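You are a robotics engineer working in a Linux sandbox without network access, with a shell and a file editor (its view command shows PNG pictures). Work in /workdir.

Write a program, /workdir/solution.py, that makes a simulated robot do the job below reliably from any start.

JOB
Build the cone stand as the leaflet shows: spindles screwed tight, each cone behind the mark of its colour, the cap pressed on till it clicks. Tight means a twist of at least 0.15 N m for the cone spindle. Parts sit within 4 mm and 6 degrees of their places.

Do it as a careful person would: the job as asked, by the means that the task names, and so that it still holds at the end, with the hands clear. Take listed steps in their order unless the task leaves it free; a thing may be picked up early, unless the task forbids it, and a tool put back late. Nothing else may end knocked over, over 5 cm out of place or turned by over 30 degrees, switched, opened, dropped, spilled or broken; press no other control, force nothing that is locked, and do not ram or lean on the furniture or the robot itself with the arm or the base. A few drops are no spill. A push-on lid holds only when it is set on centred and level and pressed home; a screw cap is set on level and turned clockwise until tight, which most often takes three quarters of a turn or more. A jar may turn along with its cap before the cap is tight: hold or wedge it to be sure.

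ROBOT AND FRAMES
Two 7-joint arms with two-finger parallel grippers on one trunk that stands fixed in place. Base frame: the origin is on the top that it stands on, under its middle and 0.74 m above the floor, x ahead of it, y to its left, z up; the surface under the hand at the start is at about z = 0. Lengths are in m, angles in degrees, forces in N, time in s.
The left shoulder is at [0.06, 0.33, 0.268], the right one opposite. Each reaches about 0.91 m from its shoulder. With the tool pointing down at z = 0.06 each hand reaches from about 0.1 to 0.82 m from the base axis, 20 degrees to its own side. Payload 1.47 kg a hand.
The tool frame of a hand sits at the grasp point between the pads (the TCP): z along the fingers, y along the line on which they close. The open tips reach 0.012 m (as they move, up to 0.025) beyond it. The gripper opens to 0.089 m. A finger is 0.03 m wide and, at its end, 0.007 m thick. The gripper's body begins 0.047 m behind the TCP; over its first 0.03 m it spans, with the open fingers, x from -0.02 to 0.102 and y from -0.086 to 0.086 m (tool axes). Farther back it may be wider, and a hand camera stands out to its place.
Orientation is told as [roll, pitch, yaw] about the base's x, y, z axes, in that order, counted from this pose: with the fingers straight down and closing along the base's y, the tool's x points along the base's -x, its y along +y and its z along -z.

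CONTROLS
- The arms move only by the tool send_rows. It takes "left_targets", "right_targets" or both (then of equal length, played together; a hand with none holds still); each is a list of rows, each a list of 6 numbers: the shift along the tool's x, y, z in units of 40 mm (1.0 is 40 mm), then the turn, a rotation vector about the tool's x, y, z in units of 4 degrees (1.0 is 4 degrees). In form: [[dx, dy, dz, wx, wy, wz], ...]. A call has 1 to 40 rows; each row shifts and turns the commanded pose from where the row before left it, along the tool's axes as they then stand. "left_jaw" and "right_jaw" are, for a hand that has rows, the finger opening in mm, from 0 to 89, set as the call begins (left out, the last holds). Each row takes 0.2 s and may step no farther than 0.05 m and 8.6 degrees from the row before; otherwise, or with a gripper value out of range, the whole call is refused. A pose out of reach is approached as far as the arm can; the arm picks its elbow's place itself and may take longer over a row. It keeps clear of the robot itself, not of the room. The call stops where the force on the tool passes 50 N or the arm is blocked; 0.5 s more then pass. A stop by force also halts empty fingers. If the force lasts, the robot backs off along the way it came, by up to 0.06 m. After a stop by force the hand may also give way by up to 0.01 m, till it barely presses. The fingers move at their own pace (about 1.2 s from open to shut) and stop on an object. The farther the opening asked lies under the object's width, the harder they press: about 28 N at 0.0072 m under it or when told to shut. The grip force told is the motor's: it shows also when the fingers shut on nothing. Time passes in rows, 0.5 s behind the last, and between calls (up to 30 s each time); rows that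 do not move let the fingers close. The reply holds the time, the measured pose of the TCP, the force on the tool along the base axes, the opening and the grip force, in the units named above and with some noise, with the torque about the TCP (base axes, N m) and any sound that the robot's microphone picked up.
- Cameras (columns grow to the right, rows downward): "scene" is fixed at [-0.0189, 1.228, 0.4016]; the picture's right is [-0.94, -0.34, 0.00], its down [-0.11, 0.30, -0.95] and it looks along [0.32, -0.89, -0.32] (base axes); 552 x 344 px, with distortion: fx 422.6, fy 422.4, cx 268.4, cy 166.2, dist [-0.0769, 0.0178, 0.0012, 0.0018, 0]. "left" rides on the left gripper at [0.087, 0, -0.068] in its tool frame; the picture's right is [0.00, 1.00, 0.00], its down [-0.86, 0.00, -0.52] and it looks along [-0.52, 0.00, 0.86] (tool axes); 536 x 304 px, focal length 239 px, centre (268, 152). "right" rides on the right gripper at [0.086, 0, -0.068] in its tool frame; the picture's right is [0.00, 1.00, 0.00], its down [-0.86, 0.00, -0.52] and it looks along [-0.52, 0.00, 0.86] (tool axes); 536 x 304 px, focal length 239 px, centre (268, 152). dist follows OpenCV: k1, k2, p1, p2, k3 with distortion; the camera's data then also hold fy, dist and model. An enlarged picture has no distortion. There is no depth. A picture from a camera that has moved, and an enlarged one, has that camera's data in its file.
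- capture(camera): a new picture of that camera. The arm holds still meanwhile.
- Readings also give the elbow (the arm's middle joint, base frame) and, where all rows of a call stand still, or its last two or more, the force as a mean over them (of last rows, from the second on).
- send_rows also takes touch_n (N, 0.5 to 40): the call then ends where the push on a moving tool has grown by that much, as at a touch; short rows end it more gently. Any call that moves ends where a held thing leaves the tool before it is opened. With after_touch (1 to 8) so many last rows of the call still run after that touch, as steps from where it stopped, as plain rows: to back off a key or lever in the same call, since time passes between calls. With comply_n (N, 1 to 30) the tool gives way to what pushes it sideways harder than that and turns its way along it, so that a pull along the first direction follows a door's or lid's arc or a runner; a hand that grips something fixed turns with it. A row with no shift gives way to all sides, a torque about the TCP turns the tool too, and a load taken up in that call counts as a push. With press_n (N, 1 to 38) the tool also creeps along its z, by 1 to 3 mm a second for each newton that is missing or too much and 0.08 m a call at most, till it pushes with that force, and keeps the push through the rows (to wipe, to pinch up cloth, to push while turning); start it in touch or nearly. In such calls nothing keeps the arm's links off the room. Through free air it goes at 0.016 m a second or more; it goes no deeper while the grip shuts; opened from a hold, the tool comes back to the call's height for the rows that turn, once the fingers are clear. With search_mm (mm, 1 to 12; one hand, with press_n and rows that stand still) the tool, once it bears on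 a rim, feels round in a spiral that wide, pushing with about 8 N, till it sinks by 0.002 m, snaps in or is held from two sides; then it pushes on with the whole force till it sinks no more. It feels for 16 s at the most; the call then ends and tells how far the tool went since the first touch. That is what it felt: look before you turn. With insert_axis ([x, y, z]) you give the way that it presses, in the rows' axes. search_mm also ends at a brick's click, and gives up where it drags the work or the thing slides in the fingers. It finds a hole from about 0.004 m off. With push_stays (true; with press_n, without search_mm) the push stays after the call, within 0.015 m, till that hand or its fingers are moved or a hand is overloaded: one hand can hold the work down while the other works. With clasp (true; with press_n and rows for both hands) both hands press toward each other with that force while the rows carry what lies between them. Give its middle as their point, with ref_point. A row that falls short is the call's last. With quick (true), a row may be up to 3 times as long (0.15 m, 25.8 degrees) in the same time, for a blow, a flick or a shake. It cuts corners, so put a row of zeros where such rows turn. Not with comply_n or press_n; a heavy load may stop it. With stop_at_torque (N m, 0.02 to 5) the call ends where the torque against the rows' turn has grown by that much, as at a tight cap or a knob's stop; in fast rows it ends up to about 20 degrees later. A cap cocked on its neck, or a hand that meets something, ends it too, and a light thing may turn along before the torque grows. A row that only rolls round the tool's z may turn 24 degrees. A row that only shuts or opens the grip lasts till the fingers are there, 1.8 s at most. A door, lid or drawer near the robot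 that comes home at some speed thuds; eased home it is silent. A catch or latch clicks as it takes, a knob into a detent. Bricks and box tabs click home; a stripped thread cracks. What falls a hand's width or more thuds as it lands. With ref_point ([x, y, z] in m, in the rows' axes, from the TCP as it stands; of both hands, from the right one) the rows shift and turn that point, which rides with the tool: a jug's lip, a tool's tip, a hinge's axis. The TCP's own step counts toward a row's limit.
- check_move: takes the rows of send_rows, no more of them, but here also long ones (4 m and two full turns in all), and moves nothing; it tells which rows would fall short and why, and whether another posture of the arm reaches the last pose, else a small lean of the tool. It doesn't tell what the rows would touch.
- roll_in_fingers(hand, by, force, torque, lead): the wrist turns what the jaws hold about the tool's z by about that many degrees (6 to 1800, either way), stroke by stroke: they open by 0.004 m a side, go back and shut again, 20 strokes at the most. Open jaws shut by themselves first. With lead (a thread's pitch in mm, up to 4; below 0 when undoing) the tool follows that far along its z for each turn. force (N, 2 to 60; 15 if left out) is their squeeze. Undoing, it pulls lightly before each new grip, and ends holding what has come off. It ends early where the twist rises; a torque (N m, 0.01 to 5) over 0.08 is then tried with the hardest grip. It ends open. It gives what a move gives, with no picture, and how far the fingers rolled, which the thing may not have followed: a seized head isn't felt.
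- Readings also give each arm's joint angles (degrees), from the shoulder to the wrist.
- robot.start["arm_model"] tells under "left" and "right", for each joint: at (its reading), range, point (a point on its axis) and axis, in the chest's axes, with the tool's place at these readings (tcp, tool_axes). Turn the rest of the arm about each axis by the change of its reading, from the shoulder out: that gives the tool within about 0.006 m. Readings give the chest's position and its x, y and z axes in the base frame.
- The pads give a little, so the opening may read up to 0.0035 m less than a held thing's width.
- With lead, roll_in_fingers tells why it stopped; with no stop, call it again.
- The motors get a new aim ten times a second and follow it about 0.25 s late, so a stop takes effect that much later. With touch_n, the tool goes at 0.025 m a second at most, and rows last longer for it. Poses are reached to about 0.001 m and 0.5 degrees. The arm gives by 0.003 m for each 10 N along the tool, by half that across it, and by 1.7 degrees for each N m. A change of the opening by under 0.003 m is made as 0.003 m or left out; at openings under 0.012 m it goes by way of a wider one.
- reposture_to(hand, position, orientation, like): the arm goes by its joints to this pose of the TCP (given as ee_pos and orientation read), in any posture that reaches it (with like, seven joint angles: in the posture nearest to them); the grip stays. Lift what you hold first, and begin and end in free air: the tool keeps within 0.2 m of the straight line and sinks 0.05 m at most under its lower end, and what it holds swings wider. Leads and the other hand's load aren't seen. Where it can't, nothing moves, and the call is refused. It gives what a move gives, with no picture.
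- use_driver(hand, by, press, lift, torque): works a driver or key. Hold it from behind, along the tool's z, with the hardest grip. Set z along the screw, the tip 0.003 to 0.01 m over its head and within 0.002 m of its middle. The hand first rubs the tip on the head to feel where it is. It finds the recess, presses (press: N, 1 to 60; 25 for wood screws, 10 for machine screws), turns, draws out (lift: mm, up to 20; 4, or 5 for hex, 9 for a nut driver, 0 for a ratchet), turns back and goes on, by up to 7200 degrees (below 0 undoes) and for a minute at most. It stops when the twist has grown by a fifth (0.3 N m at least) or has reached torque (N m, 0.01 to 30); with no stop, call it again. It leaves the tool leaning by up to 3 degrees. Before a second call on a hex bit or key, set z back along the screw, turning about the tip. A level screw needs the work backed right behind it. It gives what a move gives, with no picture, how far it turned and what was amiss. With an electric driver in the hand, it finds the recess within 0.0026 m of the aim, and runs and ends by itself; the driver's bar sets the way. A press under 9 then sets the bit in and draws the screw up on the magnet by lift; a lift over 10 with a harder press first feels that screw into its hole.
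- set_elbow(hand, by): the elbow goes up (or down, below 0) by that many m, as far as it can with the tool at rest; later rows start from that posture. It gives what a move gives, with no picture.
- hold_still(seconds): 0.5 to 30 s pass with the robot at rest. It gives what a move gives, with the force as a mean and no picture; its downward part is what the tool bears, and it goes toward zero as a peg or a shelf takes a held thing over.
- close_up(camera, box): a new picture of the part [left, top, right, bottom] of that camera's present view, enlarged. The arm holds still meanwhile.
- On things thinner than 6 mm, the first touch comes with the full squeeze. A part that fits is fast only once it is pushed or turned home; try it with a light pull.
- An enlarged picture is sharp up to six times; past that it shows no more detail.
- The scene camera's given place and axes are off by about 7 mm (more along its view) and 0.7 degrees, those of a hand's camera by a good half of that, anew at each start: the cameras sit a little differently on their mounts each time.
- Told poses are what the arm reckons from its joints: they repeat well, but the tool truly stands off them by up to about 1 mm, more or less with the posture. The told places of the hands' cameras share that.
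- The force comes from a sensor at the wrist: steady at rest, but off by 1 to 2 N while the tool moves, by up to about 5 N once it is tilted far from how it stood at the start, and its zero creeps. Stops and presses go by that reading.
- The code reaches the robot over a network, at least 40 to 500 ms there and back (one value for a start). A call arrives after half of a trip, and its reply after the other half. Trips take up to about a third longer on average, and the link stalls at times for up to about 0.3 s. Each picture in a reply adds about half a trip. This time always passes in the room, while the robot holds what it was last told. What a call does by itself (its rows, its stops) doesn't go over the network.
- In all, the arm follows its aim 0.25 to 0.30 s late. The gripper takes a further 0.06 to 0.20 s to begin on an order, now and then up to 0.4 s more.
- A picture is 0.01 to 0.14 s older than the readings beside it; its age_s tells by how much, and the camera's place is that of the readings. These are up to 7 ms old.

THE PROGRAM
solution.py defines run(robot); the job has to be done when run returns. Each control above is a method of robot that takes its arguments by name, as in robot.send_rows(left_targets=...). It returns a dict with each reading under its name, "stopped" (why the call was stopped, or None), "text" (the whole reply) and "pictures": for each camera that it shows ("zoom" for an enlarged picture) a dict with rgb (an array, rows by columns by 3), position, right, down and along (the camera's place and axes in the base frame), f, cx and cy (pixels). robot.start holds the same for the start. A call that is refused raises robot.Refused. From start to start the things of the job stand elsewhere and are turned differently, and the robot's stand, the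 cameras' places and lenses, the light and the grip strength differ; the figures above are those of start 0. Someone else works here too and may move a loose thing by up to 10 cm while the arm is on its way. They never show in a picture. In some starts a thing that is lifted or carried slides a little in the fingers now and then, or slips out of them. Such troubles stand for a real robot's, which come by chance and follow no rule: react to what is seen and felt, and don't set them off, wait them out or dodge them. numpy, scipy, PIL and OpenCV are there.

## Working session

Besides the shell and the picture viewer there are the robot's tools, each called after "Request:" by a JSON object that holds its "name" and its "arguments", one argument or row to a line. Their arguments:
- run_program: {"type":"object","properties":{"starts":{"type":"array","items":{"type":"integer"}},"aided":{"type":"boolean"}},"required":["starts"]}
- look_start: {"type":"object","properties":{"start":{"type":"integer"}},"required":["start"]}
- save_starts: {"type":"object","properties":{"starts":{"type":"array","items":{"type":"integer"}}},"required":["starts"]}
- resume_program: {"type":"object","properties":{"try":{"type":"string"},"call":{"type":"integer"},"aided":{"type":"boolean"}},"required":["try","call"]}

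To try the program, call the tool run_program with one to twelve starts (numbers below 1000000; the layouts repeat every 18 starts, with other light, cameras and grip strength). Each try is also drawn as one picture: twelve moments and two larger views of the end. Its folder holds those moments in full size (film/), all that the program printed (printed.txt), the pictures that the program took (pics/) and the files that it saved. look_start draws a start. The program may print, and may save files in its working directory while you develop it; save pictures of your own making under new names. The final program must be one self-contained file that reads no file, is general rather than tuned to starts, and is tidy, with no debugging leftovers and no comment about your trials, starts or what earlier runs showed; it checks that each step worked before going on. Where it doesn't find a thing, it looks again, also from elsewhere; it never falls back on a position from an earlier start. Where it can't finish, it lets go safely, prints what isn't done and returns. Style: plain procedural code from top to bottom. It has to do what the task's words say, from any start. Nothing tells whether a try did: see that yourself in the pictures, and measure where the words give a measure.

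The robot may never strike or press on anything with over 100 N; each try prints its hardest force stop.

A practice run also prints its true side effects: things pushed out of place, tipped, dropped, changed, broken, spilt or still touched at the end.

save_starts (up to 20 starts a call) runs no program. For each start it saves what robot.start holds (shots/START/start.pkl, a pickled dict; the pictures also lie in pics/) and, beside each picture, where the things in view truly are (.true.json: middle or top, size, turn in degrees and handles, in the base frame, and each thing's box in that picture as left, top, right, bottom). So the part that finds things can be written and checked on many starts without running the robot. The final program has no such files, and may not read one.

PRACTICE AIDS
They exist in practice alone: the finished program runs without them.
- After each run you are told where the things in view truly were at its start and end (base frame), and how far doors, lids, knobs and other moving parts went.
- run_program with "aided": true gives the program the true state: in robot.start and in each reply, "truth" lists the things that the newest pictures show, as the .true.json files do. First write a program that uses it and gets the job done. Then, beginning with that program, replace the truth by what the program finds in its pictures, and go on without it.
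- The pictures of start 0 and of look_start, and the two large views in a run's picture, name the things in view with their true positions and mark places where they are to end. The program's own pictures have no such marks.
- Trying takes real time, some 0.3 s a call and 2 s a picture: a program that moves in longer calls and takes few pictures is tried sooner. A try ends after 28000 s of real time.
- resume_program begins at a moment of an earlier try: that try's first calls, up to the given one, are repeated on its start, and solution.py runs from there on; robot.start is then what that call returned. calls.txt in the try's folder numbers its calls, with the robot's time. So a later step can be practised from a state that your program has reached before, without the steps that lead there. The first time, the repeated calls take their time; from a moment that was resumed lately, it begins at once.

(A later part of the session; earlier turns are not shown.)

```bash
cd /workdir && cat src/30_move.py src/60_plan.py
```

```text
# ---------------------------------------------------------------- moving

def rows_along(poses):
    steps = [inv(a) @ b for a, b in zip(poses, poses[1:])]
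    return [np.r_[step[:3, 3] / 0.04, rotation_vector(step) / 4].tolist() for step in steps]


def send(hand, goals, jaw=None, **options):
    """Takes the hand through the poses, one row each, and returns the last reply."""
    if jaw is not None:
        options[hand + "_jaw"] = float(np.clip(jaw * 1000, 0, 89))
    for first in range(0, len(goals), 40):
        part = goals[first:first + 40]
        reply = act("send_rows", **{hand + "_targets": rows_along([state.aims[hand]] + part)}, **options)
        is_free_of_load = norm(force(hand)) < 2
        state.aims[hand] = part[-1]
        if reply["stopped"] or (is_free_of_load and apart(tcp(hand), part[-1]) > 0.003):
            state.aims[hand] = tcp(hand)
            break
    check_load(hand)
    return reply


def move(hand, goal, step=0.04, **options):
    """Goes in a straight line."""
    return send(hand, line_of(state.aims[hand], goal, step)[1:], **options)


def move_freely(hand, goal, **options):
    """Goes in a straight line on which nothing should be met."""
    reply = move(hand, goal, **options)
    if reply["stopped"] or apart(tcp(hand), goal) > 0.008:
        raise Failed("the %s hand did not get where it should (%s)" % (hand, reply["stopped"] or "out of reach"))


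def creep(hand, goal, step):
    """Goes slowly in a straight line, and stops at a touch. Tells whether the hand got there."""
    is_stopped = move(hand, goal, step, touch_n=5)["stopped"]
    return apart(tcp(hand), goal) < (0.0015 if is_stopped else 0.003)


def can_move(hand, *goals):
    poses = [tcp(hand)]
    for goal in goals:
        poses += line_of(poses[-1], goal, 0.03)[1:]
    return "every row is in reach" in act("check_move", **{hand + "_targets": rows_along(poses)[:40]})["text"]


def set_jaw(hand, opening):
    if abs(gap(hand) - opening) > 0.003:
        send(hand, [state.aims[hand]], jaw=opening)


def steady_force(hand):
    act("hold_still", seconds=0.5)
    return force(hand)


def check_load(hand):
    """Keeps a held thing's pose with the hand, and notices if it has left the fingers."""
    load = state.loads[hand]
    if load:
        load.thing.pose = tcp(hand) @ inv(load.grasp)
        if gap(hand) < 0.006 or "left the tool" in (state.reading["stopped"] or ""):
            state.loads[hand], state.retreats[hand] = None, raised(tcp(hand), 0.08)
            load.thing.lost = True
            raise Failed("the %s slipped out of the fingers" % load.thing.kind)


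def standing_things():
    held = [load.thing for load in state.loads.values() if load]
    return [thing for thing in state.things if not thing.lost and not any(thing is h for h in held)]


def path_clearance(hand, angles, poses):
    """The least room round the hand, its load and the arm on a way."""
    body = hand_balls(gap(hand))
    load = state.loads[hand]
    if load:
        body = np.vstack([body, body_balls(load.thing, inv(load.grasp), 0.003)])
    body = moved_balls(poses, body)
    links = arm_balls(hand, angles)
    room = solids(standing_things() + [TABLE])
    return min(clearance(np.vstack([body, links]), room), clearance(body, solids(fixtures())) + 0.015,
               ball_clearance(np.vstack([body[::7], links]), robot_balls(other(hand))[::3]) + 0.005)


def stages(hand, start, end, height, swerve):
    """Joint angles that part a way into short ones, with the tool kept up at this height.

    In its middle the way bends to one side by `swerve`. None if that is out of reach or leaves the kit's area.
    """
    stops = np.linspace(start, end, int(np.abs(end - start)[:6].max() / 50) + (3 if swerve else 2))
    poses = forward(hand, stops)[1]
    aside = turn(z=heading((poses[-1] - poses[0])[:, 3]))[:3, 1] * swerve
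    for k in range(1, len(stops) - 1):
        pose = shift(*aside) @ raised(poses[k], max(0, height - poses[k][2, 3]))
        angles = posture(hand, pose, stops[k])
        if swerve and (angles is None or np.abs(angles - stops[k]).max() > 45 or beyond_kit(pose[:3, 3]) > 0.05):
            return None
        if angles is not None:
            stops[k] = angles
    return stops


def crossing(hand, goal, angles, lowest):
    """The lowest roomy way to cross over to above the goal. None if all are blocked.

    A load is carried round what stands in the way rather than over it, if that can be.
    """
    start, now, ways = tcp(hand), joints(hand), []
    least = min(0.012, path_clearance(hand, now, start) - 0.002)
    for height in np.arange(lowest, 0.56, 0.025):
        first, last = (raised(pose, max(0, height - pose[2, 3])) for pose in (start, goal))
        begin, end = posture(hand, first, now), posture(hand, last, angles)
        if end is None or np.abs(end - angles)[[2, 4]].max() > 90:
            continue
        if begin is None or height <= start[2, 3]:
            first, begin = start, now
        for swerve in (0, 0.05, -0.05, 0.1, -0.1, 0.15, -0.15) if state.loads[hand] else [0]:
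            stops = stages(hand, begin, end, height, swerve)
            if stops is None:
                continue
            way = np.vstack([np.linspace(a, b, int(np.abs(b - a).max() / 3) + 2) for a, b in zip(stops, stops[1:])])
            room = path_clearance(hand, way, forward(hand, way)[1])
            found = SimpleNamespace(height=height, first=first, stops=stops[1:], cost=height / 50 - room,
                                    poses=[*forward(hand, stops)[1][1:-1], last])
            if room > (0.022 if state.loads[hand] else 0.03):
                return found
            if room > least:
                ways.append(found)
    return min(ways, key=lambda way: way.cost, default=None)


def reposture(hand, pose, angles, splits=3):
    """Goes by the joints, in shorter stretches if the robot asks for that. Tells whether it found a way."""
    orientation = Rotation.from_matrix((pose @ DOWN)[:3, :3]).as_euler("xyz", degrees=True)
    try:
        reply = act("reposture_to", hand=hand, position=pose[:3, 3].tolist(),
                    orientation=orientation.tolist(), like=angles.tolist())
    except Failed:
        between = (joints(hand) + angles) / 2
        return (splits > 0 and reposture(hand, forward(hand, between)[1][0], between, splits - 1)
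                and reposture(hand, pose, angles, splits - 1))
    state.aims[hand] = tcp(hand) if reply["stopped"] else pose
    check_load(hand)
    if reply["stopped"]:
        raise Failed("the %s arm was stopped on its way (%s)" % (hand, reply["stopped"]))
    return True


def back_out(hand):
    """Backs off along the fingers if the robot's own body keeps the hand from going straight up."""
    if tcp(hand)[2, 3] < 0.15 and not can_move(hand, raised(tcp(hand), 0.15)):
        move(hand, tcp(hand) @ shift(z=-0.07), 0.01, touch_n=10)


def travel(hand, goal, angles=None):
    """Takes the hand to a pose in free air, over whatever stands between."""
    angles = posture(hand, goal) if angles is None else angles
    if angles is None:
        raise Failed("a pose is out of the %s hand's reach" % hand)
    if np.abs(angles - joints(hand)).max() < 25 and apart(tcp(hand), goal) < 0.1:
        if path_clearance(hand, [joints(hand), angles], line_of(tcp(hand), goal)) > 0.008:
            return move_freely(hand, goal)
    back_out(hand)
    way = crossing(hand, goal, angles, min(tcp(hand)[2, 3], goal[2, 3]))
    while way:
        if apart(way.first, tcp(hand)) > 0.002:
            move_freely(hand, way.first)
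        if all(reposture(hand, pose, stop) for pose, stop in zip(way.poses, way.stops)):
            return move_freely(hand, goal)
        way = crossing(hand, goal, angles, way.height + 0.04)
    raise Failed("no clear way for the %s hand" % hand)


# ---------------------------------------------------------------- choosing grasps

TILTS = (0, 10, 20, 30, 37, 45, 55, 65, 75, 90, 105, 120, 135, 143, 150, 160, 170, 180)
DEPTHS = (0.011, 0.008, 0.0055, 0.003, 0.001, -0.001)


def hold(frame, width, rank, depths=DEPTHS, margins=(0.008, 0.004)):
    """A place for the fingers on a thing: how far their tips may go past it, and the room to leave at each side."""
    return SimpleNamespace(frame=frame @ DOWN, width=width / 1000, rank=rank, depths=depths, margins=margins)


def holds_round(width, heights, spin):
    """Holds across a thing's axis, at these heights (in mm) and all round it."""
    return [hold(shift(z=height / 1000) @ turn(z=angle), width, rank)
            for rank, height in enumerate(heights) for angle in range(0, 360, spin)]


def grip(width, upright, tumbled=(), spin=20, slant=45):
    """A thing's holds when it is upright and when it has tumbled, and how far the hand may slant at it."""
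    return SimpleNamespace(upright=holds_round(width, upright, spin), tumbled=holds_round(width, tumbled, spin),
                           spin=spin, slant=slant)


GRIPS = {"dish": grip(24, [10], slant=25),
         "spindle": grip(22, [73], [45, 62, 28, 10]),
         "red cone": grip(52, [132], [95, 120, 70]),
         "yellow cone": grip(52, [132], [95, 120, 70]),
         "lower pole": grip(16, [126, 138], [100, 75, 125, 50, 25, 140, 10], spin=90),
         "upper pole": grip(16, [120], [95, 70, 120, 50], spin=90),
         "bar": grip(24, [13], spin=180, slant=25),
         "cap": grip(25, [13], [9, 6, 12])}
GRIPS["bar"].tumbled += [
    hold(shift(x / 1000, 0, 0.008) @ turn(x=side) @ turn(z=spin) @ shift(z=(across if side % 180 else 16) / 2000),
         16 if side % 180 else across, abs(x) / 30, [0.007], [0.004])
    for x, across in ((0, 24), (32, 12), (-32, 12), (58, 12), (-58, 12))
    for side in range(0, 360, 90) for spin in (0, 180)]
GRIPS["cap"].tumbled += [hold(shift(z=0.009) @ turn(x=side), 18, 5) for side in (90, -90)]
# Attitudes from which a part that has tumbled drops into a rest nearer to upright.
TIPPED = {"bar": [turn(x=45), turn(x=-45)], "cap": [turn(y=25), turn(y=112)]}
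BACK_OFF = 0.085


def padded_hand(opening):
    spheres = hand_balls(opening).copy()
    spheres[spheres[:, 3] > 0.01, 3] += 0.004
    return spheres


def hand_room(pose, opening, width, room, own):
    """The least room round the hand at a grasp or a release, and on its ways there and away."""
    opened, back = padded_hand(opening), pose @ shift(z=-BACK_OFF)
    least = min(clearance(moved_balls(pose, opened), room + own), clearance(moved_balls(pose, hand_balls(width)), room))
    for way, obstacles in (((pose, back), room + own), ((back, raised(back, 0.2), 0.02), room),
                           ((pose, raised(pose, 0.2)), room)):
        if least > 0:
            least = min(least, clearance(moved_balls(line_of(*way), opened), obstacles))
    return least


def may_swing(hand, found, things):
    """Tells whether all is clear wherever the elbow goes. A tightly folded arm swings it aside by itself."""
    swung = found[(np.abs(found[:, [2, 4]]).max(1) < 90) & (found[:, 1] < 0)][::3]
    return not len(swung) or clearance(arm_balls(hand, swung), things) > 0.005


def stance(hand, pose, hover, things):
    """How awkward the arm is at the pose, and its joint angles at the hover before it; None if it cannot.

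    A pose like one at which something has gone wrong counts as more awkward.
    """
    found = postures(hand, pose)
    if not len(found):
        return None
    cost = awkwardness(found) + np.abs(found[:, 6]) / 200
    body = moved_balls(pose, HAND_BODY[HAND_BODY[:, 2] > -0.16])
    room = things + solids([TABLE, MAST, state.arms[other(hand)].column] + state.bulges)
    for k in np.argsort(cost)[:24:3]:
        links = arm_balls(hand, found[k])
        if clearance(links, room) < 0.015 or ball_clearance(body, links[:12]) < 0.005:
            continue
        if found[k, 3] > 170 and not may_swing(hand, found, things):
            return None
        ways = [posture(hand, away, found[k]) for away in (hover, pose @ shift(z=-BACK_OFF))]
        if all(way is not None and np.abs(way - found[k]).max() < 60
               and clearance(arm_balls(hand, way), room) > 0.012 for way in ways):
            setbacks = sum(is_like(tried, pose, 0.02, angle) for tried in state.tried for angle in (15, 50, 181))
            return SimpleNamespace(cost=cost[k] + setbacks, angles=ways[0])
    return None


def surroundings(thing):
    """The other things, the same with the robot's fixed parts, and all of that with the table."""
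    things = solids([t for t in standing_things() if t is not thing])
    return things, things + solids(fixtures()), things + solids(fixtures() + [TABLE])


def crowding(pose, opening, others):
    return 3 * max(0, 1 - clearance(moved_balls(pose, padded_hand(opening)), others) / 0.012)


def grasps_by(thing, holds, steepest):
    """The ways to take the thing by these holds with the hand no more slanted than that."""
    things, others, room = surroundings(thing)
    own, found = solids([thing]), []
    for place, tilt in itertools.product(holds, {*TILTS, *np.negative(TILTS[:-1])}):
        frame = place.frame @ turn(y=tilt)
        world = thing.pose @ frame
        slant, roll = lean(world @ DOWN), np.degrees(np.arcsin(min(abs(world[2, 1]), 1)))
        if slant > steepest + 0.5 or roll > (25 if GRIPS[thing.kind].spin < 90 else 50):
            continue
        for margin, depth in itertools.product(place.margins, place.depths):
            if depth * abs(np.sin(np.radians(tilt))) + 0.012 * abs(np.cos(np.radians(tilt))) < 0.0028:
                continue
            grasp, opening = frame @ shift(z=depth - finger_tip(place.width)), place.width + 2 * margin
            pose = thing.pose @ grasp
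            if hand_room(pose, opening, place.width, room, own) < 0.0012:
                continue
            cost = slant / 30 + roll / 10 + place.rank * 0.4 + (margin < 0.008) + crowding(pose, opening, others)
            arm = stance(state.main, pose, pose @ shift(z=-BACK_OFF), things)
            if arm:
                found.append(SimpleNamespace(grasp=grasp, width=place.width, opening=opening, tilt=tilt,
                                             angles=arm.angles, cost=cost + arm.cost,
                                             may_fit=thing.kind not in TIPPED or holds is GRIPS[thing.kind].upright))
            break
    return found


def pickups(thing):
    """Every way to take hold of the thing where it is, the best first."""
    spec = GRIPS[thing.kind]
    found = grasps_by(thing, spec.upright, spec.slant + lean(thing.pose)) if lean(thing.pose) < 30 else []
    if lean(thing.pose) >= 30 or (not found and not is_on_table(thing)):
        found = grasps_by(thing, spec.tumbled, 56)
    return sorted(found, key=lambda pickup: pickup.cost)


def is_on_table(thing):
    """Tells whether the thing rests on the table and leans on nothing."""
    return (abs(apply(thing.pose, corners(thing))[:, 2].min()) < 0.002
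            and any(abs(lean(thing.pose) - lean(attitude)) < 4 for attitude in RESTS[thing.kind]))


def best_transfer(thing, choices, goals, rise):
    """The best of the pickups with which the thing can be set down at one of the goal poses, or None."""
    things, others, room = surroundings(thing)
    best, known = None, {}
    for pickup, goal in itertools.product(choices, goals):
        if best and pickup.cost >= best.cost:
            break
        if lean(goal) > 10 and thing.kind != "bar":
            goal = goal @ turn(z=-heading(pickup.grasp[:, 2]))
        pose = goal @ pickup.grasp
        key = (pickup.opening, *(pose[:3].ravel() * 2000).round())
        if key not in known:
            known[key] = None
            if lean(pose @ DOWN) < 70 and hand_room(pose, pickup.opening, pickup.width, room, []) > 0.0012:
                known[key] = stance(state.main, pose, raised(pose, rise), things)
        if known[key]:
            cost = pickup.cost + known[key].cost + crowding(pose, pickup.opening, others) + lean(pose @ DOWN) / 60
            if not best or cost < best.cost:
                best = SimpleNamespace(pickup=pickup, goal=goal, rise=rise, angles=known[key].angles, cost=cost)
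    return best


def spot_costs(thing, spots):
    """For places on the table: how poor each is, the room round it, and how far it lies beyond the kit's area."""
    others = surroundings(thing)[1]
    room = np.array([min(clearance(np.array([[*spot, 0.01, 0]]), others, 0.12) + 0.04,
                         clearance(np.array([[*spot, 0.15, 0]]), others, 0.16)) for spot in spots])
    radius = norm(spots - state.arms[state.main].shoulder[:2], axis=1)
    beyond = beyond_kit(spots)
    return (0.16 - room + np.maximum(np.abs(radius - 0.37) - 0.07, 0) + 3 * np.maximum(beyond, 0)) / 0.03, room, beyond


def open_spots(thing):
    """Bare places on the table among the kit's parts, those with most room and in easy reach first."""
    low, high = state.area.min_bound, state.area.max_bound
    spots = np.mgrid[low[0]:high[0]:0.02, low[1]:high[1]:0.02].reshape(2, -1).T
    cost, room, beyond = spot_costs(thing, spots)
    chosen = []
    for k in np.argsort(cost + norm(spots - middle(thing)[:2], axis=1) / 0.2):
        if room[k] > 0.08 and beyond[k] < 0 and all(norm(spots[k] - spot) > 0.07 for spot in chosen):
            chosen.append(spots[k])
    return chosen[:6]


def righting_cost(thing, pose):
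    """How much trouble is left till the thing, set down at this pose, stands upright."""
    further = 6 * (lean(pose) > 140)
    if thing.kind == "bar":
        return 4 + further
    things, others, _ = surroundings(thing)
    grasp = shift(*middle(new_thing(thing.kind, pose))[:2], 0.03) @ turn(z=heading(pose[:, 2])) @ DOWN @ turn(y=30)
    arm = stance(state.main, grasp, grasp @ shift(z=-BACK_OFF), things)
    return further + (arm.cost + 3 * crowding(grasp, 0.04, others) + 3 if arm else 20)


def plan_rollover(bar, choices):
    """A bar on its back is tipped onto its side on the emptied rack, where the hand has room to lean; or None."""
    goals = [raised(rack.pose, top(rack)) @ turn(z=yaw) @ on_table("bar", turn(x=angle))
             for rack in all_of("rack") for yaw in (0, 180) for angle in (128, -128)]
    plan = part_at("upper pole", 0) and best_transfer(bar, choices, goals, 0.04)
    if plan:
        plan.tips = True
    return plan


def plan_detour(thing, choices, rested):
    """A transfer to an open place from which the thing is easier to take, upright if that can be; or None."""
    if thing.kind == "bar" and lean(rested) > 140:
        return plan_rollover(thing, choices)
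    plans, others = [], surroundings(thing)[1]
    for rank, spot in enumerate(open_spots(thing)):
        for attitude, tips in [(a, False) for a in RESTS[thing.kind]] + [(a, True) for a in TIPPED.get(thing.kind, [])]:
            if lean(attitude) > lean(rested) + 30 or (tips and lean(attitude) > lean(rested) - 10):
                continue
            goals = [shift(*spot) @ turn(z=yaw) @ on_table(thing.kind, attitude) for yaw in range(0, 360, 20)]
            goals = [goal for goal in goals if clearance(body_balls(thing, goal), others) > 0.015]
            delay = 4 * (lean(rested) > 30 and abs(lean(attitude) - lean(rested)) < 20 and thing.kind in TIPPED)
            ways = [(0, goals)] if lean(attitude) < 50 else [(righting_cost(thing, goal), [goal]) for goal in goals]
            for later, some in sorted(ways, key=lambda way: way[0])[:8]:
                plan = best_transfer(thing, choices, some, 0.04)
                if plan:
                    plan.cost, plan.tips = max(plan.cost, later + delay) + 0.2 * later + 0.3 * rank, tips
                    plans.append(plan)
        if plans and rank > 1:
            break
    return min(plans, key=lambda plan: plan.cost, default=None)


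def shoving_pose(thing, along, attitude, height):
    """The pose, in this attitude, with the shut fingertips this high and just behind the thing."""
    spheres, own = hand_balls(0), solids([thing])
    turned = moved_balls(attitude, spheres)
    tip = apply(attitude, [0, 0, finger_tip(0)])
    pose = shift(*(middle(thing) - tip)[:2], height - (turned[:, 2] - turned[:, 3]).min()) @ attitude
    while clearance(moved_balls(pose, spheres), own) < 0.004:
        pose = shift(*-0.003 * along) @ pose
    return pose


def taking_cost(thing, pose):
    """How hard it would be to take the thing if it lay at this pose."""
    before, thing.pose = thing.pose, pose
    costs = [pickup.cost for pickup in pickups(thing)]
    thing.pose = before
    return min(costs + [10])


def lanes(thing):
    """Free ways for the thing along the table, as (cost, direction, length), the best first."""
    others, body = surroundings(thing)[1], body_balls(thing, thing.pose)
    squeeze = min(clearance(body, others), 0.003) - 0.003
    is_lying, found = 30 < lean(thing.pose) < 150, []
    for swing, length in itertools.product(range(0, 360, 30), (0.04, 0.06, 0.08, 0.1, 0.12)):
        direction = heading(thing.pose[:, 2 if is_lying else 0]) + swing
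        way = length * turn(z=direction)[:3, 0]
        if clearance(moved_balls(line_of(np.eye(4), shift(*way)), body), others) > squeeze:
            cost = spot_costs(thing, (middle(thing) + way)[None, :2])[0][0]
            found.append((cost + length / 0.1 + 2 * is_lying * (swing % 180 > 0), direction, length))
    return sorted(found)[:10]


def shove_along(thing, direction, length):
    """The easiest way to push the thing that far with the shut fingers; or None."""
    things, _, room = surroundings(thing)
    along, plans = turn(z=direction)[:3, 0], []
    for yaw, tilt, roll, height in itertools.product((0, 180, 90, 270), (0, 20, -20, 35, -35), (0, 20, -20, 30, -30),
                                                     (0.004, 0.015)):
        cost = np.hypot(tilt, roll) / 40 + (yaw % 180 > 0) + (height > 0.01) / 2
        if height > top(thing) - 0.007 or any(plan.cost < cost for plan in plans):
            continue
        start = shoving_pose(thing, along, turn(z=direction + yaw) @ DOWN @ turn(y=tilt) @ turn(x=roll), height)
        end = shift(*(length + 0.004) * along) @ start
        if all(hand_room(pose, 0, 0, room, []) > 0.002 for pose in line_of(start, end, 0.03)):
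            arms = [stance(state.main, pose, pose @ shift(z=-BACK_OFF), things) for pose in (start, end)]
            if all(arms):
                plans.append(SimpleNamespace(start=start, end=end, angles=arms[0].angles,
                                             cost=cost + max(arm.cost for arm in arms)))
    return min(plans, key=lambda plan: plan.cost, default=None)


def plan_shove(thing):
    """The best straight push that brings a hemmed-in thing to where it can be taken; or None."""
    best = None
    for cost, direction, length in lanes(thing):
        plan = (not best or cost < best.cost) and shove_along(thing, direction, length)
        if plan:
            plan.cost += cost + taking_cost(thing, shift(*(plan.end - plan.start)[:3, 3]) @ thing.pose) / 2
            best = min(best or plan, plan, key=lambda option: option.cost)
    return best
```

```bash
cd /workdir && cat src/70_handle.py; sed -n 1,260p src/80_job.py
```

```text
# ---------------------------------------------------------------- taking and setting down

def look_at(hand, thing, span):
    """Measures a resting thing anew. If it is not where it was, it counts as lost."""
    before = thing.pose
    sighting = match_resting(thing, take(hand, features(thing)), span)
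    if sighting.shown < 20:
        thing.pose = before
    elif sighting.support < 0.4:
        thing.pose, thing.lost = before, True
        raise Failed("the %s is not where it was" % thing.kind)


def pick(thing, pickup):
    """Takes hold of the thing, looking at it again on the way down, and lifts it clear."""
    hand, planned = state.main, middle(thing)
    state.tried.append(thing.pose @ pickup.grasp)
    travel(hand, thing.pose @ pickup.grasp @ shift(z=-BACK_OFF), pickup.angles)
    set_jaw(hand, pickup.opening)
    if notice_changes(take(hand)):
        raise Failed("something has been moved")
    look_at(hand, thing, 0.012)
    if norm(middle(thing) - planned) > 0.005:
        state.tried.pop()
        raise Failed("the %s has shifted" % thing.kind)
    if not can_move(hand, thing.pose @ pickup.grasp):
        raise Failed("the arm cannot come at the %s that way" % thing.kind)

    state.retreats[hand] = tcp(hand)
    for back, step in ((0.045, 0.005), (0, 0.003)):
        goal = thing.pose @ pickup.grasp @ shift(z=-back)
        if not creep(hand, goal, step):
            raise Failed("the fingers met something on the way to the %s" % thing.kind)
        seen = thing.pose
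        look_at(hand, thing, 0.004)
        if not back and apart(seen, thing.pose) > 0.002:
            move(hand, thing.pose @ pickup.grasp, 0.002, touch_n=5)
    set_jaw(hand, 0)
    if abs(gap(hand) - pickup.width) > 0.006:
        set_jaw(hand, pickup.opening)
        thing.lost = True
        raise Failed("the fingers did not close on the %s" % thing.kind)

    # The pads centre the thing and square it up, all but its pitch between them.
    pads = shift(z=finger_tip(gap(hand)) - 0.008)
    off = inv(thing.pose @ pickup.grasp @ pads) @ tcp(hand) @ pads
    grasp = pickup.grasp @ pads @ shift(off[0, 3], 0, off[2, 3]) @ turn(y=rotation_vector(off)[1]) @ inv(pads)
    state.loads[hand] = SimpleNamespace(**{**vars(pickup), "grasp": grasp, "cost": 0},
                                        thing=thing, rested=thing.pose, tries=0)
    taken, state.retreats[hand] = tcp(hand), None
    if move(hand, raised(taken, 0.04), 0.005, touch_n=15)["stopped"]:
        move(hand, taken, 0.003, touch_n=15)
        let_go(hand)
        thing.lost = True
        raise Failed("the %s does not come up freely" % thing.kind)
    state.tried.pop()


def measure_load(hand):
    """Finds how the held thing sits between the fingers now. Tells whether it could be made out."""
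    load = state.loads[hand]
    thing, before = load.thing, load.thing.pose
    pads = tcp(hand) @ shift(z=finger_tip(gap(hand)) - 0.008)
    view, best = take(hand, features(thing), 0.015), None
    for spread, span in (([0.0007, 0.0002, 0.0004, 0.2, 0.6, 0.2], [0.001, 0, 0, 0, 0, 0]),
                         ([0.003, 0.0003, 0.003, 0.7, 4, 0.5], [0.006, 0, 0.006, 0, 6, 0]),
                         ([0.008, 0.0005, 0.010, 1.5, 12, 1], [0.012, 0, 0.018, 0, 20, 0])):
        thing.pose = before
        sighting = match(thing, view, pads, spread, span)
        if not best or sighting.support > best.support + 0.07:
            best = sighting
        if best.support > 0.9:
            break
    thing.pose = best.pose if best.support > 0.45 else before
    load.grasp = inv(thing.pose) @ tcp(hand)
    return best.support > 0.45


def lower(hand, by, push=3):
    """Goes down, slowly at the end, till it has come that far or pushes with that force. Tells which."""
    start = state.aims[hand]
    slow = raised(start, -max(0, by - 0.011))
    poses = line_of(start, slow, 0.003)[1:] + line_of(slow, raised(start, -by), 0.001)[1:]
    return bool(send(hand, poses, touch_n=push)["stopped"])


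def let_go(hand):
    load, state.loads[hand] = state.loads[hand], None
    set_jaw(hand, load.opening)
    state.retreats[hand] = tcp(hand) @ shift(z=-BACK_OFF)


def retreat(hand):
    """Draws the hand back from where it worked. A held thing that will not come along is let go."""
    load, pose = state.loads[hand], state.retreats[hand]
    if pose is None:
        return
    if load and move(hand, pose, 0.003, touch_n=6)["stopped"]:
        load.thing.lost = True
        let_go(hand)
    pose, state.retreats[hand] = state.retreats[hand], None
    move_freely(hand, pose, step=0.015)


def set_down(hand, plan):
    """Sets the held thing on a bare place of the table."""
    load = state.loads[hand]
    thing = load.thing
    state.tried.append(plan.goal @ load.grasp)
    travel(hand, raised(plan.goal @ load.grasp, plan.rise), plan.angles)
    state.retreats[hand] = tcp(hand)
    measure_load(hand)
    if not move(hand, raised(plan.goal @ load.grasp, 0.008), 0.004, touch_n=4)["stopped"]:
        if not lower(hand, 0.011, 2):
            lower(hand, 0.011, 2)
    thing.pose = shift(*(thing.pose - plan.goal)[:2, 3]) @ plan.goal
    thing.detours += 1
    state.tried.pop()
    let_go(hand)
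    if plan.tips:
        thing.lost = True
        move(hand, shift(*-0.022 * tcp(hand)[:2, 2]) @ state.aims[hand], 0.002, touch_n=8)
        state.retreats[hand] = tcp(hand) @ shift(z=-BACK_OFF)
    retreat(hand)
    if thing.lost:
        find_again(thing)
    else:
        look_at(hand, thing, 0.012)


def carry(thing, plan):
    pick(thing, plan.pickup)
    set_down(state.main, plan)


def shove(thing, plan):
    """Pushes the thing along the table with the shut fingers, and finds it again."""
    hand, planned = state.main, thing.pose
    state.tried.append(plan.start)
    travel(hand, plan.start @ shift(z=-BACK_OFF), plan.angles)
    set_jaw(hand, 0)
    look_at(hand, thing, 0.012)
    state.retreats[hand] = tcp(hand)
    start, end = (shift(*(thing.pose - planned)[:3, 3]) @ pose for pose in (plan.start, plan.end))
    if apart(start, plan.start) > 0.005 or move(hand, start, 0.004, touch_n=5)["stopped"]:
        raise Failed("the fingers cannot get behind the %s" % thing.kind)
    move(hand, end, 0.004, touch_n=6)
    thing.pose, thing.lost = shift(*(tcp(hand) - start)[:2, 3]) @ thing.pose, True
    thing.detours += 1
    state.retreats[hand] = shift(*(start - end)[:3, 3] / 10) @ tcp(hand) @ shift(z=-BACK_OFF)
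    retreat(hand)
    find_again(thing)


def put_aside(hand):
    """Frees the hand: what it holds goes to an open place or, failing that, back to where it was taken."""
    load = state.loads[hand]
    if load:
        back = SimpleNamespace(goal=load.rested, rise=0.04, angles=None, tips=False)
        set_down(hand, plan_detour(load.thing, [load], load.rested) or back)


# ---------------------------------------------------------------- putting parts in their places

def fit(carrier, height, entry):
    """What a part sits on, at which height, and how far above that it first meets it (in mm)."""
    return SimpleNamespace(carrier=carrier, height=height / 1000, entry=entry / 1000)


FITS = {"dish": fit("base", SLAB_TOP, 24), "spindle": fit("base", 32, 12.4),
        "red cone": fit("base", 20, 107), "yellow cone": fit("base", 20, 107),
        "lower pole": fit("base", SLAB_TOP, 34), "upper pole": fit("lower pole", 122, 28),
        "bar": fit("upper pole", 140, 24), "cap": fit("upper pole", 156, 8)}
LOOK_HEIGHT = 0.045


def carrier_of(kind):
    return all_of(FITS[kind].carrier)[0]


def place_of(kind, side):
    """The pose that the part is to have, with its x axis along the base."""
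    carrier = carrier_of(kind).pose
    quarter = 90 * round(heading((inv(carrier) @ state.base.pose)[:, 0]) / 90)
    return carrier @ turn(z=quarter) @ shift(side * STUD_X / 1000, 0, FITS[kind].height)


def part_at(kind, side):
    return next((thing for thing in all_of(kind) if thing.carrier and thing.side == side), None)


def loose(kind):
    return [thing for thing in all_of(kind) if not thing.carrier and not thing.lost]


def plan_fitting(thing, choices, side):
    """The best way to bring the thing to its place with one of these grasps, or None."""
    place = place_of(thing.kind, side)
    goals = [place @ turn(z=spin) for spin in range(0, 360, GRIPS[thing.kind].spin)]
    plan = best_transfer(thing, [choice for choice in choices if choice.may_fit], goals,
                         FITS[thing.kind].entry + LOOK_HEIGHT)
    if plan:
        plan.spin = inv(place) @ plan.goal
    return plan


def make_room(kind):
    """Moves a part to an open place now if the hand could hardly come at it beside the finished stand."""
    thing = all_of(kind)[0]
    state.things.append(new_thing("finished stand", state.base.pose))
    is_easy_later = taking_cost(thing, thing.pose) < 6
    state.things.pop()
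    plan = not is_easy_later and plan_detour(thing, pickups(thing), thing.pose)
    if plan:
        carry(thing, plan)


def fitting_cost(thing, pose, side):
    """How hard it would be to bring the thing to its place from this pose."""
    before, thing.pose = thing.pose, pose
    plan = plan_fitting(thing, pickups(thing), side)
    thing.pose = before
    return plan.cost if plan else np.inf


def ways_to_take(things, side):
    """Plans as (cost, thing, plan, preparation). One without a preparation brings the thing straight to its place."""
    options = [(thing, pickups(thing)) for thing in things]
    plans = [(plan.cost, thing, plan, None) for thing, choices in options
             for plan in [plan_fitting(thing, choices, side)] if plan]
    straight = min((cost for cost, *_ in plans), default=np.inf)
    if straight > 5:
        plans += [(plan.cost + 0.5 + 3 * thing.detours, thing, plan, carry) for thing, choices in options
                  for plan in [plan_detour(thing, choices, thing.pose)]
                  if plan and fitting_cost(thing, plan.goal, side) + 2 <= straight]
    if all(cost > 9 for cost, *_ in plans):
        plans += [(plan.cost / 2 + 8 + 3 * thing.detours, thing, plan, shove) for thing in things if thing.detours < 6
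                  for plan in [plan_shove(thing)] if plan]
    if all(cost > 14 for cost, *_ in plans):
        cones = [cone for cone in loose("red cone") + loose("yellow cone") if cone.detours < 2
                 and any(0 < norm((middle(cone) - middle(thing))[:2]) < 0.15 for thing in things)]
        plans += [(plan.cost / 2 + 12 + 3 * cone.detours, cone, plan, carry) for cone in cones
                  for plan in [plan_detour(cone, pickups(cone), cone.pose)] if plan]
    return plans


def take_part(kind, side):
    """Gets a part into the hand so that it can go to its place, setting it up anew if that is easier.

    Of two alike, one that has come to lie on something is taken first.
    """
    for hand, load in state.loads.items():
        if load:
            load.tries += 1
            plan = measure_load(hand) and load.tries < 3 and plan_fitting(load.thing, [load], side)
            if plan and plan.cost < 6 and load.thing.kind == kind:
                return plan
            put_aside(hand)
    for _ in range(5):
        things = [thing for thing in loose(kind) if not is_on_table(thing)] or loose(kind)
        plans = ways_to_take(things, side)
        if not plans:
            for thing in things:
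                thing.lost = True
            break
        _, thing, plan, preparation = min(plans, key=lambda way: way[0] + apart(way[1].pose, state.base.pose) / 0.1)
        if not preparation:
            pick(thing, plan.pickup)
            return plan
        preparation(thing, plan)
    raise Failed("there is no way to take the %s" % kind)


def step_aside(hand, thing):
    """Moves the hand sideways, if need be, till its load does not hide the thing."""
    load, start, options = state.loads[hand], state.aims[hand], []
    for side in (0, 0.04, -0.04, 0.08, -0.08):
        pose = start @ shift(y=side)
        angles = posture(hand, pose, joints(hand))
        if not side or (angles is not None and path_clearance(hand, angles, line_of(start, pose)) > 0.012):
            load.thing.pose = pose @ inv(load.grasp)
            options.append((min(outline(thing, blank_view(hand, pose)).share, 0.45), -abs(side), side))
    check_load(hand)
    if max(options)[2]:
        move(hand, start @ shift(y=max(options)[2]))


def measure_carrier(hand, kind):
    """Measures anew what a part of this kind is to sit on."""
    carrier = carrier_of(kind)
    before, points = carrier.pose, features(carrier)
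    if carrier is state.base:
        frame, spread = before, [0.002, 0.002, 0, 0, 0, 0.7]
    else:
        frame, spread = state.base.pose @ shift(z=0.035), [0.0005, 0.0005, 0.0005, 0.7, 0.7, 1.2]
    view = take(hand, points[points[:, 2] > points[:, 2].max() - 0.06], 0.025)
    sighting = match(carrier, view, frame, spread, [0.006, 0.006, 0, 0, 0, 0])
    measured, carrier.pose = carrier.pose, before
    if sighting.shown >= 30 and sighting.support < 0.4:
        state.base.lost = True
        raise Failed("the %s is not where it was" % carrier.kind)
    sight = camera(view)[:3, 3] - before[:3, 3]
    is_from_above = sight[2] > 0.6 * norm(sight)
    if sighting.shown >= 30 and (is_from_above or carrier is not state.base or apart(measured, before) > 0.004):
        put(carrier, measured)


def hops(hand, goal, entry):
    """Lowers the held part at its place and tells how far it got past the rim.

    Asked again, it lifts the part and tries the likeliest spot that is left. A small dip means that the hole is near.
    """
    load = state.loads[hand]
    thing = load.thing
    spots = np.mgrid[-0.005:0.005:41j, -0.005:0.005:41j].reshape(2, -1).T
    sight = (middle(thing) - (tcp(hand) @ state.mounts[hand])[:3, 3])[:2]
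    along = spots @ sight / norm(sight)
    chance = np.exp(-0.5 * ((spots ** 2).sum(1) - 0.6 * along ** 2) / 0.001 ** 2)
    if move(hand, raised(goal, entry + 0.005) @ load.grasp, 0.005, touch_n=5)["stopped"]:
        raise Failed("the %s met something above its place" % thing.kind)
    depths = []
    for _ in range(60):
        offset = spots[cv2.blur(chance.reshape(41, 41), (3, 3)).argmax()]
        height = max(thing.pose[2, 3] - goal[2, 3], entry - 0.001) + 0.002
        over = shift(*offset, height) @ goal @ load.grasp
        send(hand, [raised(state.aims[hand], max(0, (over - state.aims[hand])[2, 3])), over, over])
        lower(hand, height - entry + 0.006)
        landed = (thing.pose - goal)[:3, 3]
        if landed[2] > entry + 0.004:
            raise Failed("the %s met something above its place" % thing.kind)
        depths.append(entry - landed[2])
        yield depths[-1]
        distance = norm(spots - landed[:2], axis=1)
        chance *= 1 - 0.9 * np.exp(-(distance / 0.0007) ** 4)
        if depths[-1] > np.median(depths) + 0.0006:
            chance *= 1 + 20 * np.exp(-(distance / 0.001) ** 4)
    raise Failed("the %s does not go into its place" % thing.kind)


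def slide_home(hand, goal, entry):
    """Finds the hole or peg with the held part and lets the part down to its seat, giving way where it sticks."""
    thing = state.loads[hand].thing
    rest = steady_force(hand)
    next(sunk for sunk in hops(hand, goal, entry) if sunk > 0.004)
    for stops in range(8):
        lower(hand, max(thing.pose[2, 3] - goal[2, 3], 0) + 0.002, 4)
        if stops == 2:
            measure_load(hand)
        if thing.pose[2, 3] - goal[2, 3] < 0.003:
            return
        push = steady_force(hand) - rest
        move(hand, shift(*np.clip(push[:2] / 3000, -0.001, 0.001), 0.001) @ tcp(hand))
    raise Failed("the %s jams above its place" % thing.kind)


def settle_in(thing, side):
    """Looks, from up to three sides, whether a part that is not in sight elsewhere sits in its place."""
    hand, kind = state.main, thing.kind
    place = place_of(kind, side)
    for pose in itertools.chain([None], itertools.islice(overlooks(hand, place[:3, 3]), 2)):
        if pose is not None:
            travel(hand, pose)
        probe = new_thing(kind, place)
        spread = [0.001, 0.001, 0.004, 1, 1, 2 * (GRIPS[kind].spin >= 90)]
        sighting = match(probe, take(hand, features(probe)), place, spread, [0.002, 0.002, 0.008, 0, 0, 0])
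        off = inv(place) @ probe.pose
        highest = 0.004 + (FITS[kind].entry if kind in ("spindle", "cap") else 0)
        if sighting.shown >= 40 and sighting.support > 0.5 and off[2, 3] < highest and lean(off) < 5:
            thing.pose, thing.carrier, thing.side, thing.lost = place, carrier_of(kind), side, False
            return True
    return False


def put_on(kind, side):
    hand, entry = state.main, FITS[kind].entry
    plan = take_part(kind, side)
    load = state.loads[hand]
    planned = plan.goal @ load.grasp
    state.tried.append(planned)
    travel(hand, raised(planned, plan.rise), plan.angles)
    if not measure_load(hand):
        raise Failed("the %s cannot be made out between the fingers" % kind)
    step_aside(hand, carrier_of(kind))
    measure_carrier(hand, kind)
    goal = place_of(kind, side) @ plan.spin
    if not is_like(goal @ load.grasp, planned, 0.008, 4):
        raise Failed("the %s has slid between the fingers, or its place has shifted" % kind)
    state.retreats[hand] = raised(goal @ load.grasp, plan.rise)
    move_freely(hand, state.retreats[hand])
    if kind == "spindle":
        start_thread(hand, goal, entry)
    elif kind == "cap":
        push_on(hand, goal, entry)
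    else:
        slide_home(hand, goal, entry)
    let_go(hand)
    load.thing.lost = True
    retreat(hand)
    if not settle_in(load.thing, side):
        raise Failed("the %s is not seen in its place" % kind)
    state.tried.pop()


# ---------------------------------------------------------------- screwing and pressing

PITCH = 0.00125
TIGHT, WELL_TIGHT = 0.15, 0.21
PULL = 30


def start_thread(hand, goal, entry):
    """Sets the held spindle over its stud, where the thread keeps it upright."""
    next(sunk for sunk in hops(hand, goal, entry) if sunk > 0.002)
    lower(hand, 0.003)


def sweep(hand, centre, room, sign):
    """How far the hand can turn that way about its own axis."""
    arm, angle = state.arms[hand], 0
    while abs(angle) < 110:
        further = angle + 10 * sign
        if (abs(joints(hand)[6] + further * arm.signs[6] * arm.tool[2, 2]) > 150
```

```bash
cd /workdir && sed -n 261,520p src/80_job.py
```

```text
                or clearance(moved_balls(centre @ turn(z=further), hand_balls(0.03)), room) < 0.012):
            break
        angle = further
    return angle


def roll(hand, centre, end, step, pitch=0.0, **options):
    """Turns the hand about its axis to this angle from the centre pose. Tells whether something stopped it."""
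    start = rotation_vector(inv(centre) @ state.aims[hand])[2]
    poses = [centre @ turn(z=angle) @ shift(z=(angle - start) * pitch / 360)
             for angle in np.linspace(start, end, int(abs(end - start) / step) + 2)]
    return bool(send(hand, poses, **options)["stopped"])


def twist(hand, spindle):
    """The moment on the hand about the spindle's axis."""
    return state.reading[hand + "_moment"][2] + np.cross((tcp(hand) - spindle.pose)[:3, 3], force(hand))[2]


def turned_with(spindle, pose, angle):
    """The pose as it goes round clockwise with the spindle."""
    return spindle.pose @ turn(z=-angle) @ inv(spindle.pose) @ pose


def reach_for(spindle, pickup):
    """Brings the open fingers round a spindle that is on its stud."""
    hand = state.main
    state.tried.append(spindle.pose @ pickup.grasp)
    travel(hand, spindle.pose @ pickup.grasp @ shift(z=-BACK_OFF), pickup.angles)
    set_jaw(hand, pickup.opening)
    measure_carrier(hand, "spindle")
    state.retreats[hand] = tcp(hand)
    if not creep(hand, spindle.pose @ pickup.grasp, 0.005):
        raise Failed("the fingers met something on the way to the spindle")


def shut_on(hand, spindle):
    set_jaw(hand, 0)
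    if gap(hand) < 0.012:
        spindle.carrier, spindle.lost, spindle.twist = None, True, 0
        raise Failed("the spindle is not between the fingers")


def pull_tight(hand, spindle):
    """Grips the spindle and turns on in small steps. Notes the twist that two of the readings reached."""
    act("hold_still", seconds=0.5)
    rest, twists = twist(hand, spindle), [0, 0]
    shut_on(hand, spindle)
    for _ in range(PULL // 3):
        send(hand, [turned_with(spindle, state.aims[hand], 3)])
        twists = sorted(twists + [twist(hand, spindle) - rest])
        if twists[-2] > 1.6 * TIGHT:
            break
    spindle.twist = max(spindle.twist, twists[-2])


def leave(hand):
    state.tried.pop()
    state.retreats[hand] = tcp(hand) @ shift(z=-BACK_OFF)
    retreat(hand)
    measure_carrier(hand, "spindle")


def screw_down(spindle):
    """Screws the spindle down from above, stroke by stroke, and pulls it as tight as that grip can."""
    hand = state.main
    pickup = next((pickup for pickup in pickups(spindle) if pickup.tilt == 0), None)
    if not pickup:
        raise Failed("the hand cannot come at the spindle from above")
    reach_for(spindle, pickup)
    centre, spindle.twist, is_down, pulls = spindle.pose @ pickup.grasp, 0, False, 0
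    first, last = (sweep(hand, centre, surroundings(spindle)[2], sign) for sign in (-1, 1))
    for _ in range(4000 // (last - first) if last - first > PULL else 0):
        roll(hand, centre, first, 23)
        if is_down:
            pull_tight(hand, spindle)
            is_down = spindle.twist > TIGHT / 2
            pulls += is_down
        else:
            shut_on(hand, spindle)
            is_down = roll(hand, centre, last, 14, PITCH, stop_at_torque=0.1)
        set_jaw(hand, 0.028)
        if spindle.twist > WELL_TIGHT or pulls > 1:
            return leave(hand)
    raise Failed("the spindle does not screw down")


def pull_by_knurl(spindle):
    """Takes the spindle from the side at its thick end, where the fingers have more leverage, and pulls on."""
    hand = state.main
    things, _, room = surroundings(spindle)
    for pickup in sorted(grasps_by(spindle, holds_round(24, [12], 20), 56), key=lambda pickup: pickup.cost):
        way = [turned_with(spindle, spindle.pose @ pickup.grasp, angle) for angle in range(0, PULL + 1, 10)]
        angles = [posture(hand, pose, pickup.angles) for pose in way]
        if all(a is not None and np.abs(a - pickup.angles).max() < 60 and clearance(arm_balls(hand, a), things) > 0.012
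               and hand_room(pose, pickup.opening, pickup.width, room, []) > 0.002 for pose, a in zip(way, angles)):
            reach_for(spindle, pickup)
            pull_tight(hand, spindle)
            set_jaw(hand, pickup.opening)
            return leave(hand)


def tighten(spindle):
    if spindle.twist < 1.1 * TIGHT:
        screw_down(spindle)
        if spindle.twist < WELL_TIGHT:
            pull_by_knurl(spindle)
    if spindle.twist < 1.1 * TIGHT:
        raise Failed("the spindle does not get tight")
    print("The spindle is tight at %.2f N m." % spindle.twist)


def has_clicked():
    sounds = [line for line in state.reading["text"].splitlines() if line.startswith("heard")]
    return any("snap" in line or "click" in line for line in sounds)


def push_down(hand, thing, most):
    """Pushes down millimetre by millimetre, up to that force. A click marks the thing as done."""
    rest = force(hand)[2]
    for _ in range(30):
        send(hand, [raised(state.aims[hand], -0.001)])
        thing.done |= has_clicked()
        if force(hand)[2] - rest > (min(most, 12) if thing.done else most):
            break
    send(hand, [raised(tcp(hand), 0.0005)])


def push_on(hand, goal, entry):
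    """Sets the held cap on the pole's tip and pushes it as hard as the fingers hold it."""
    cap = state.loads[hand].thing
    for sunk in hops(hand, goal, entry):
        if sunk > 0.0015:
            push_down(hand, cap, 15)
            if cap.done or cap.pose[2, 3] - goal[2, 3] < entry / 2:
                return


def press_home(cap):
    """Presses on the cap with the shut fingertips till it clicks."""
    hand = state.main
    yaw = bearing(hand, middle(cap)) + 180
    over = shift(*middle(cap)[:2], top(cap) + finger_tip(0) + 0.01) @ turn(z=yaw) @ DOWN
    travel(hand, raised(over, 0.04))
    set_jaw(hand, 0)
    state.retreats[hand] = tcp(hand)
    move(hand, over, 0.005, touch_n=3)
    lower(hand, 0.009)
    push_down(hand, cap, 32)
    retreat(hand)
    if not cap.done:
        raise Failed("no click was heard")


# ---------------------------------------------------------------- the job

def begin(robot):
    vars(state).clear()
    state.robot, state.reading = robot, robot.start
    state.things, state.bulges, state.tried, state.greys = [], [], [], {}
    state.loads, state.retreats = dict.fromkeys(HANDS), dict.fromkeys(HANDS)
    state.aims = {hand: tcp(hand) for hand in HANDS}
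    state.arms = {hand: straight_arm(robot.start["arm_model"][hand], robot.start["chest position"]) for hand in HANDS}
    state.mounts = {hand: mount_of(hand, robot.start["pictures"][hand]) for hand in HANDS}
    state.lenses = {hand: new_view(hand, robot.start["pictures"][hand]) for hand in HANDS}
    state.red_side = 1


def open_steps():
    """The leaflet's steps that are not done yet, in its order."""
    steps = [("dish", 1), ("dish", -1), ("spindle", -1), ("spindle", 1), ("yellow cone", -state.red_side),
             ("red cone", state.red_side), ("lower pole", 0), ("upper pole", 0), ("bar", 0), ("cap", 0)]
    return [step for step in steps if not (part_at(*step) and part_at(*step).done)]


def recover(kind, side=None):
    """Takes the hands out of the work, and finds the base, the cones and the parts of this kind if they are lost."""
    for hand in HANDS:
        if state.retreats[hand] is not None and not state.loads[hand]:
            set_jaw(hand, max(gap(hand), 0.03))
        retreat(hand)
    for thing in [state.base] + all_of("red cone") + all_of("yellow cone") + all_of(kind):
        may_be_in = thing.kind == kind and side is not None and not part_at(kind, side)
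        if thing.lost and not (may_be_in and settle_in(thing, side)):
            find_again(thing)


def prepare(kind):
    recover(kind)
    for hand in HANDS:
        put_aside(hand)
    make_room(kind)


def do_step(kind, side):
    recover(kind, side)
    if not part_at(kind, side):
        put_on(kind, side)
    part = part_at(kind, side)
    if kind == "spindle":
        tighten(part)
    if kind == "cap" and not part.done:
        press_home(part)
    part.done = True


def persist(tries, action, *arguments):
    """Does the action, beginning anew when it fails. Tells whether it was done."""
    return any(attempt(action, *arguments) for _ in range(tries))


def inspect():
    """Looks over the stand. A part that is not seen in its place, also on a closer look, counts as not done."""
    hand = state.main
    views = [look_from(hand, pose) for pose in itertools.islice(overlooks(hand, middle(state.base)), 3)]
    for part in state.things:
        if part.carrier:
            sightings = [match_resting(new_thing(part.kind, part.pose), view, 0.004) for view in views]
            supports = [sighting.support for sighting in sightings if sighting.share > 0.3 and sighting.shown >= 20]
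            if supports and max(supports) < 0.3 and not settle_in(part, part.side):
                part.carrier, part.lost, part.done = None, True, False


def stand_back(hand):
    """Lets go of what is still held and takes the hand clear of the work."""
    retreat(hand)
    put_aside(hand)
    rise(hand)
    if hand == state.main:
        park(hand)


def build():
    for _ in range(2):
        while open_steps():
            if not persist(16, do_step, *open_steps()[0]):
                return
        persist(2, inspect)
        if not open_steps():
            return


def run(robot):
    begin(robot)
    if persist(3, survey):
        for kind in ("bar", "cap"):
            persist(3, prepare, kind)
        build()
        for hand in HANDS:
            persist(3, stand_back, hand)
    for kind, side in open_steps():
        print("Not done: the %s%s." % (kind, ("", " on the second stud", " on the first stud")[side]))
```

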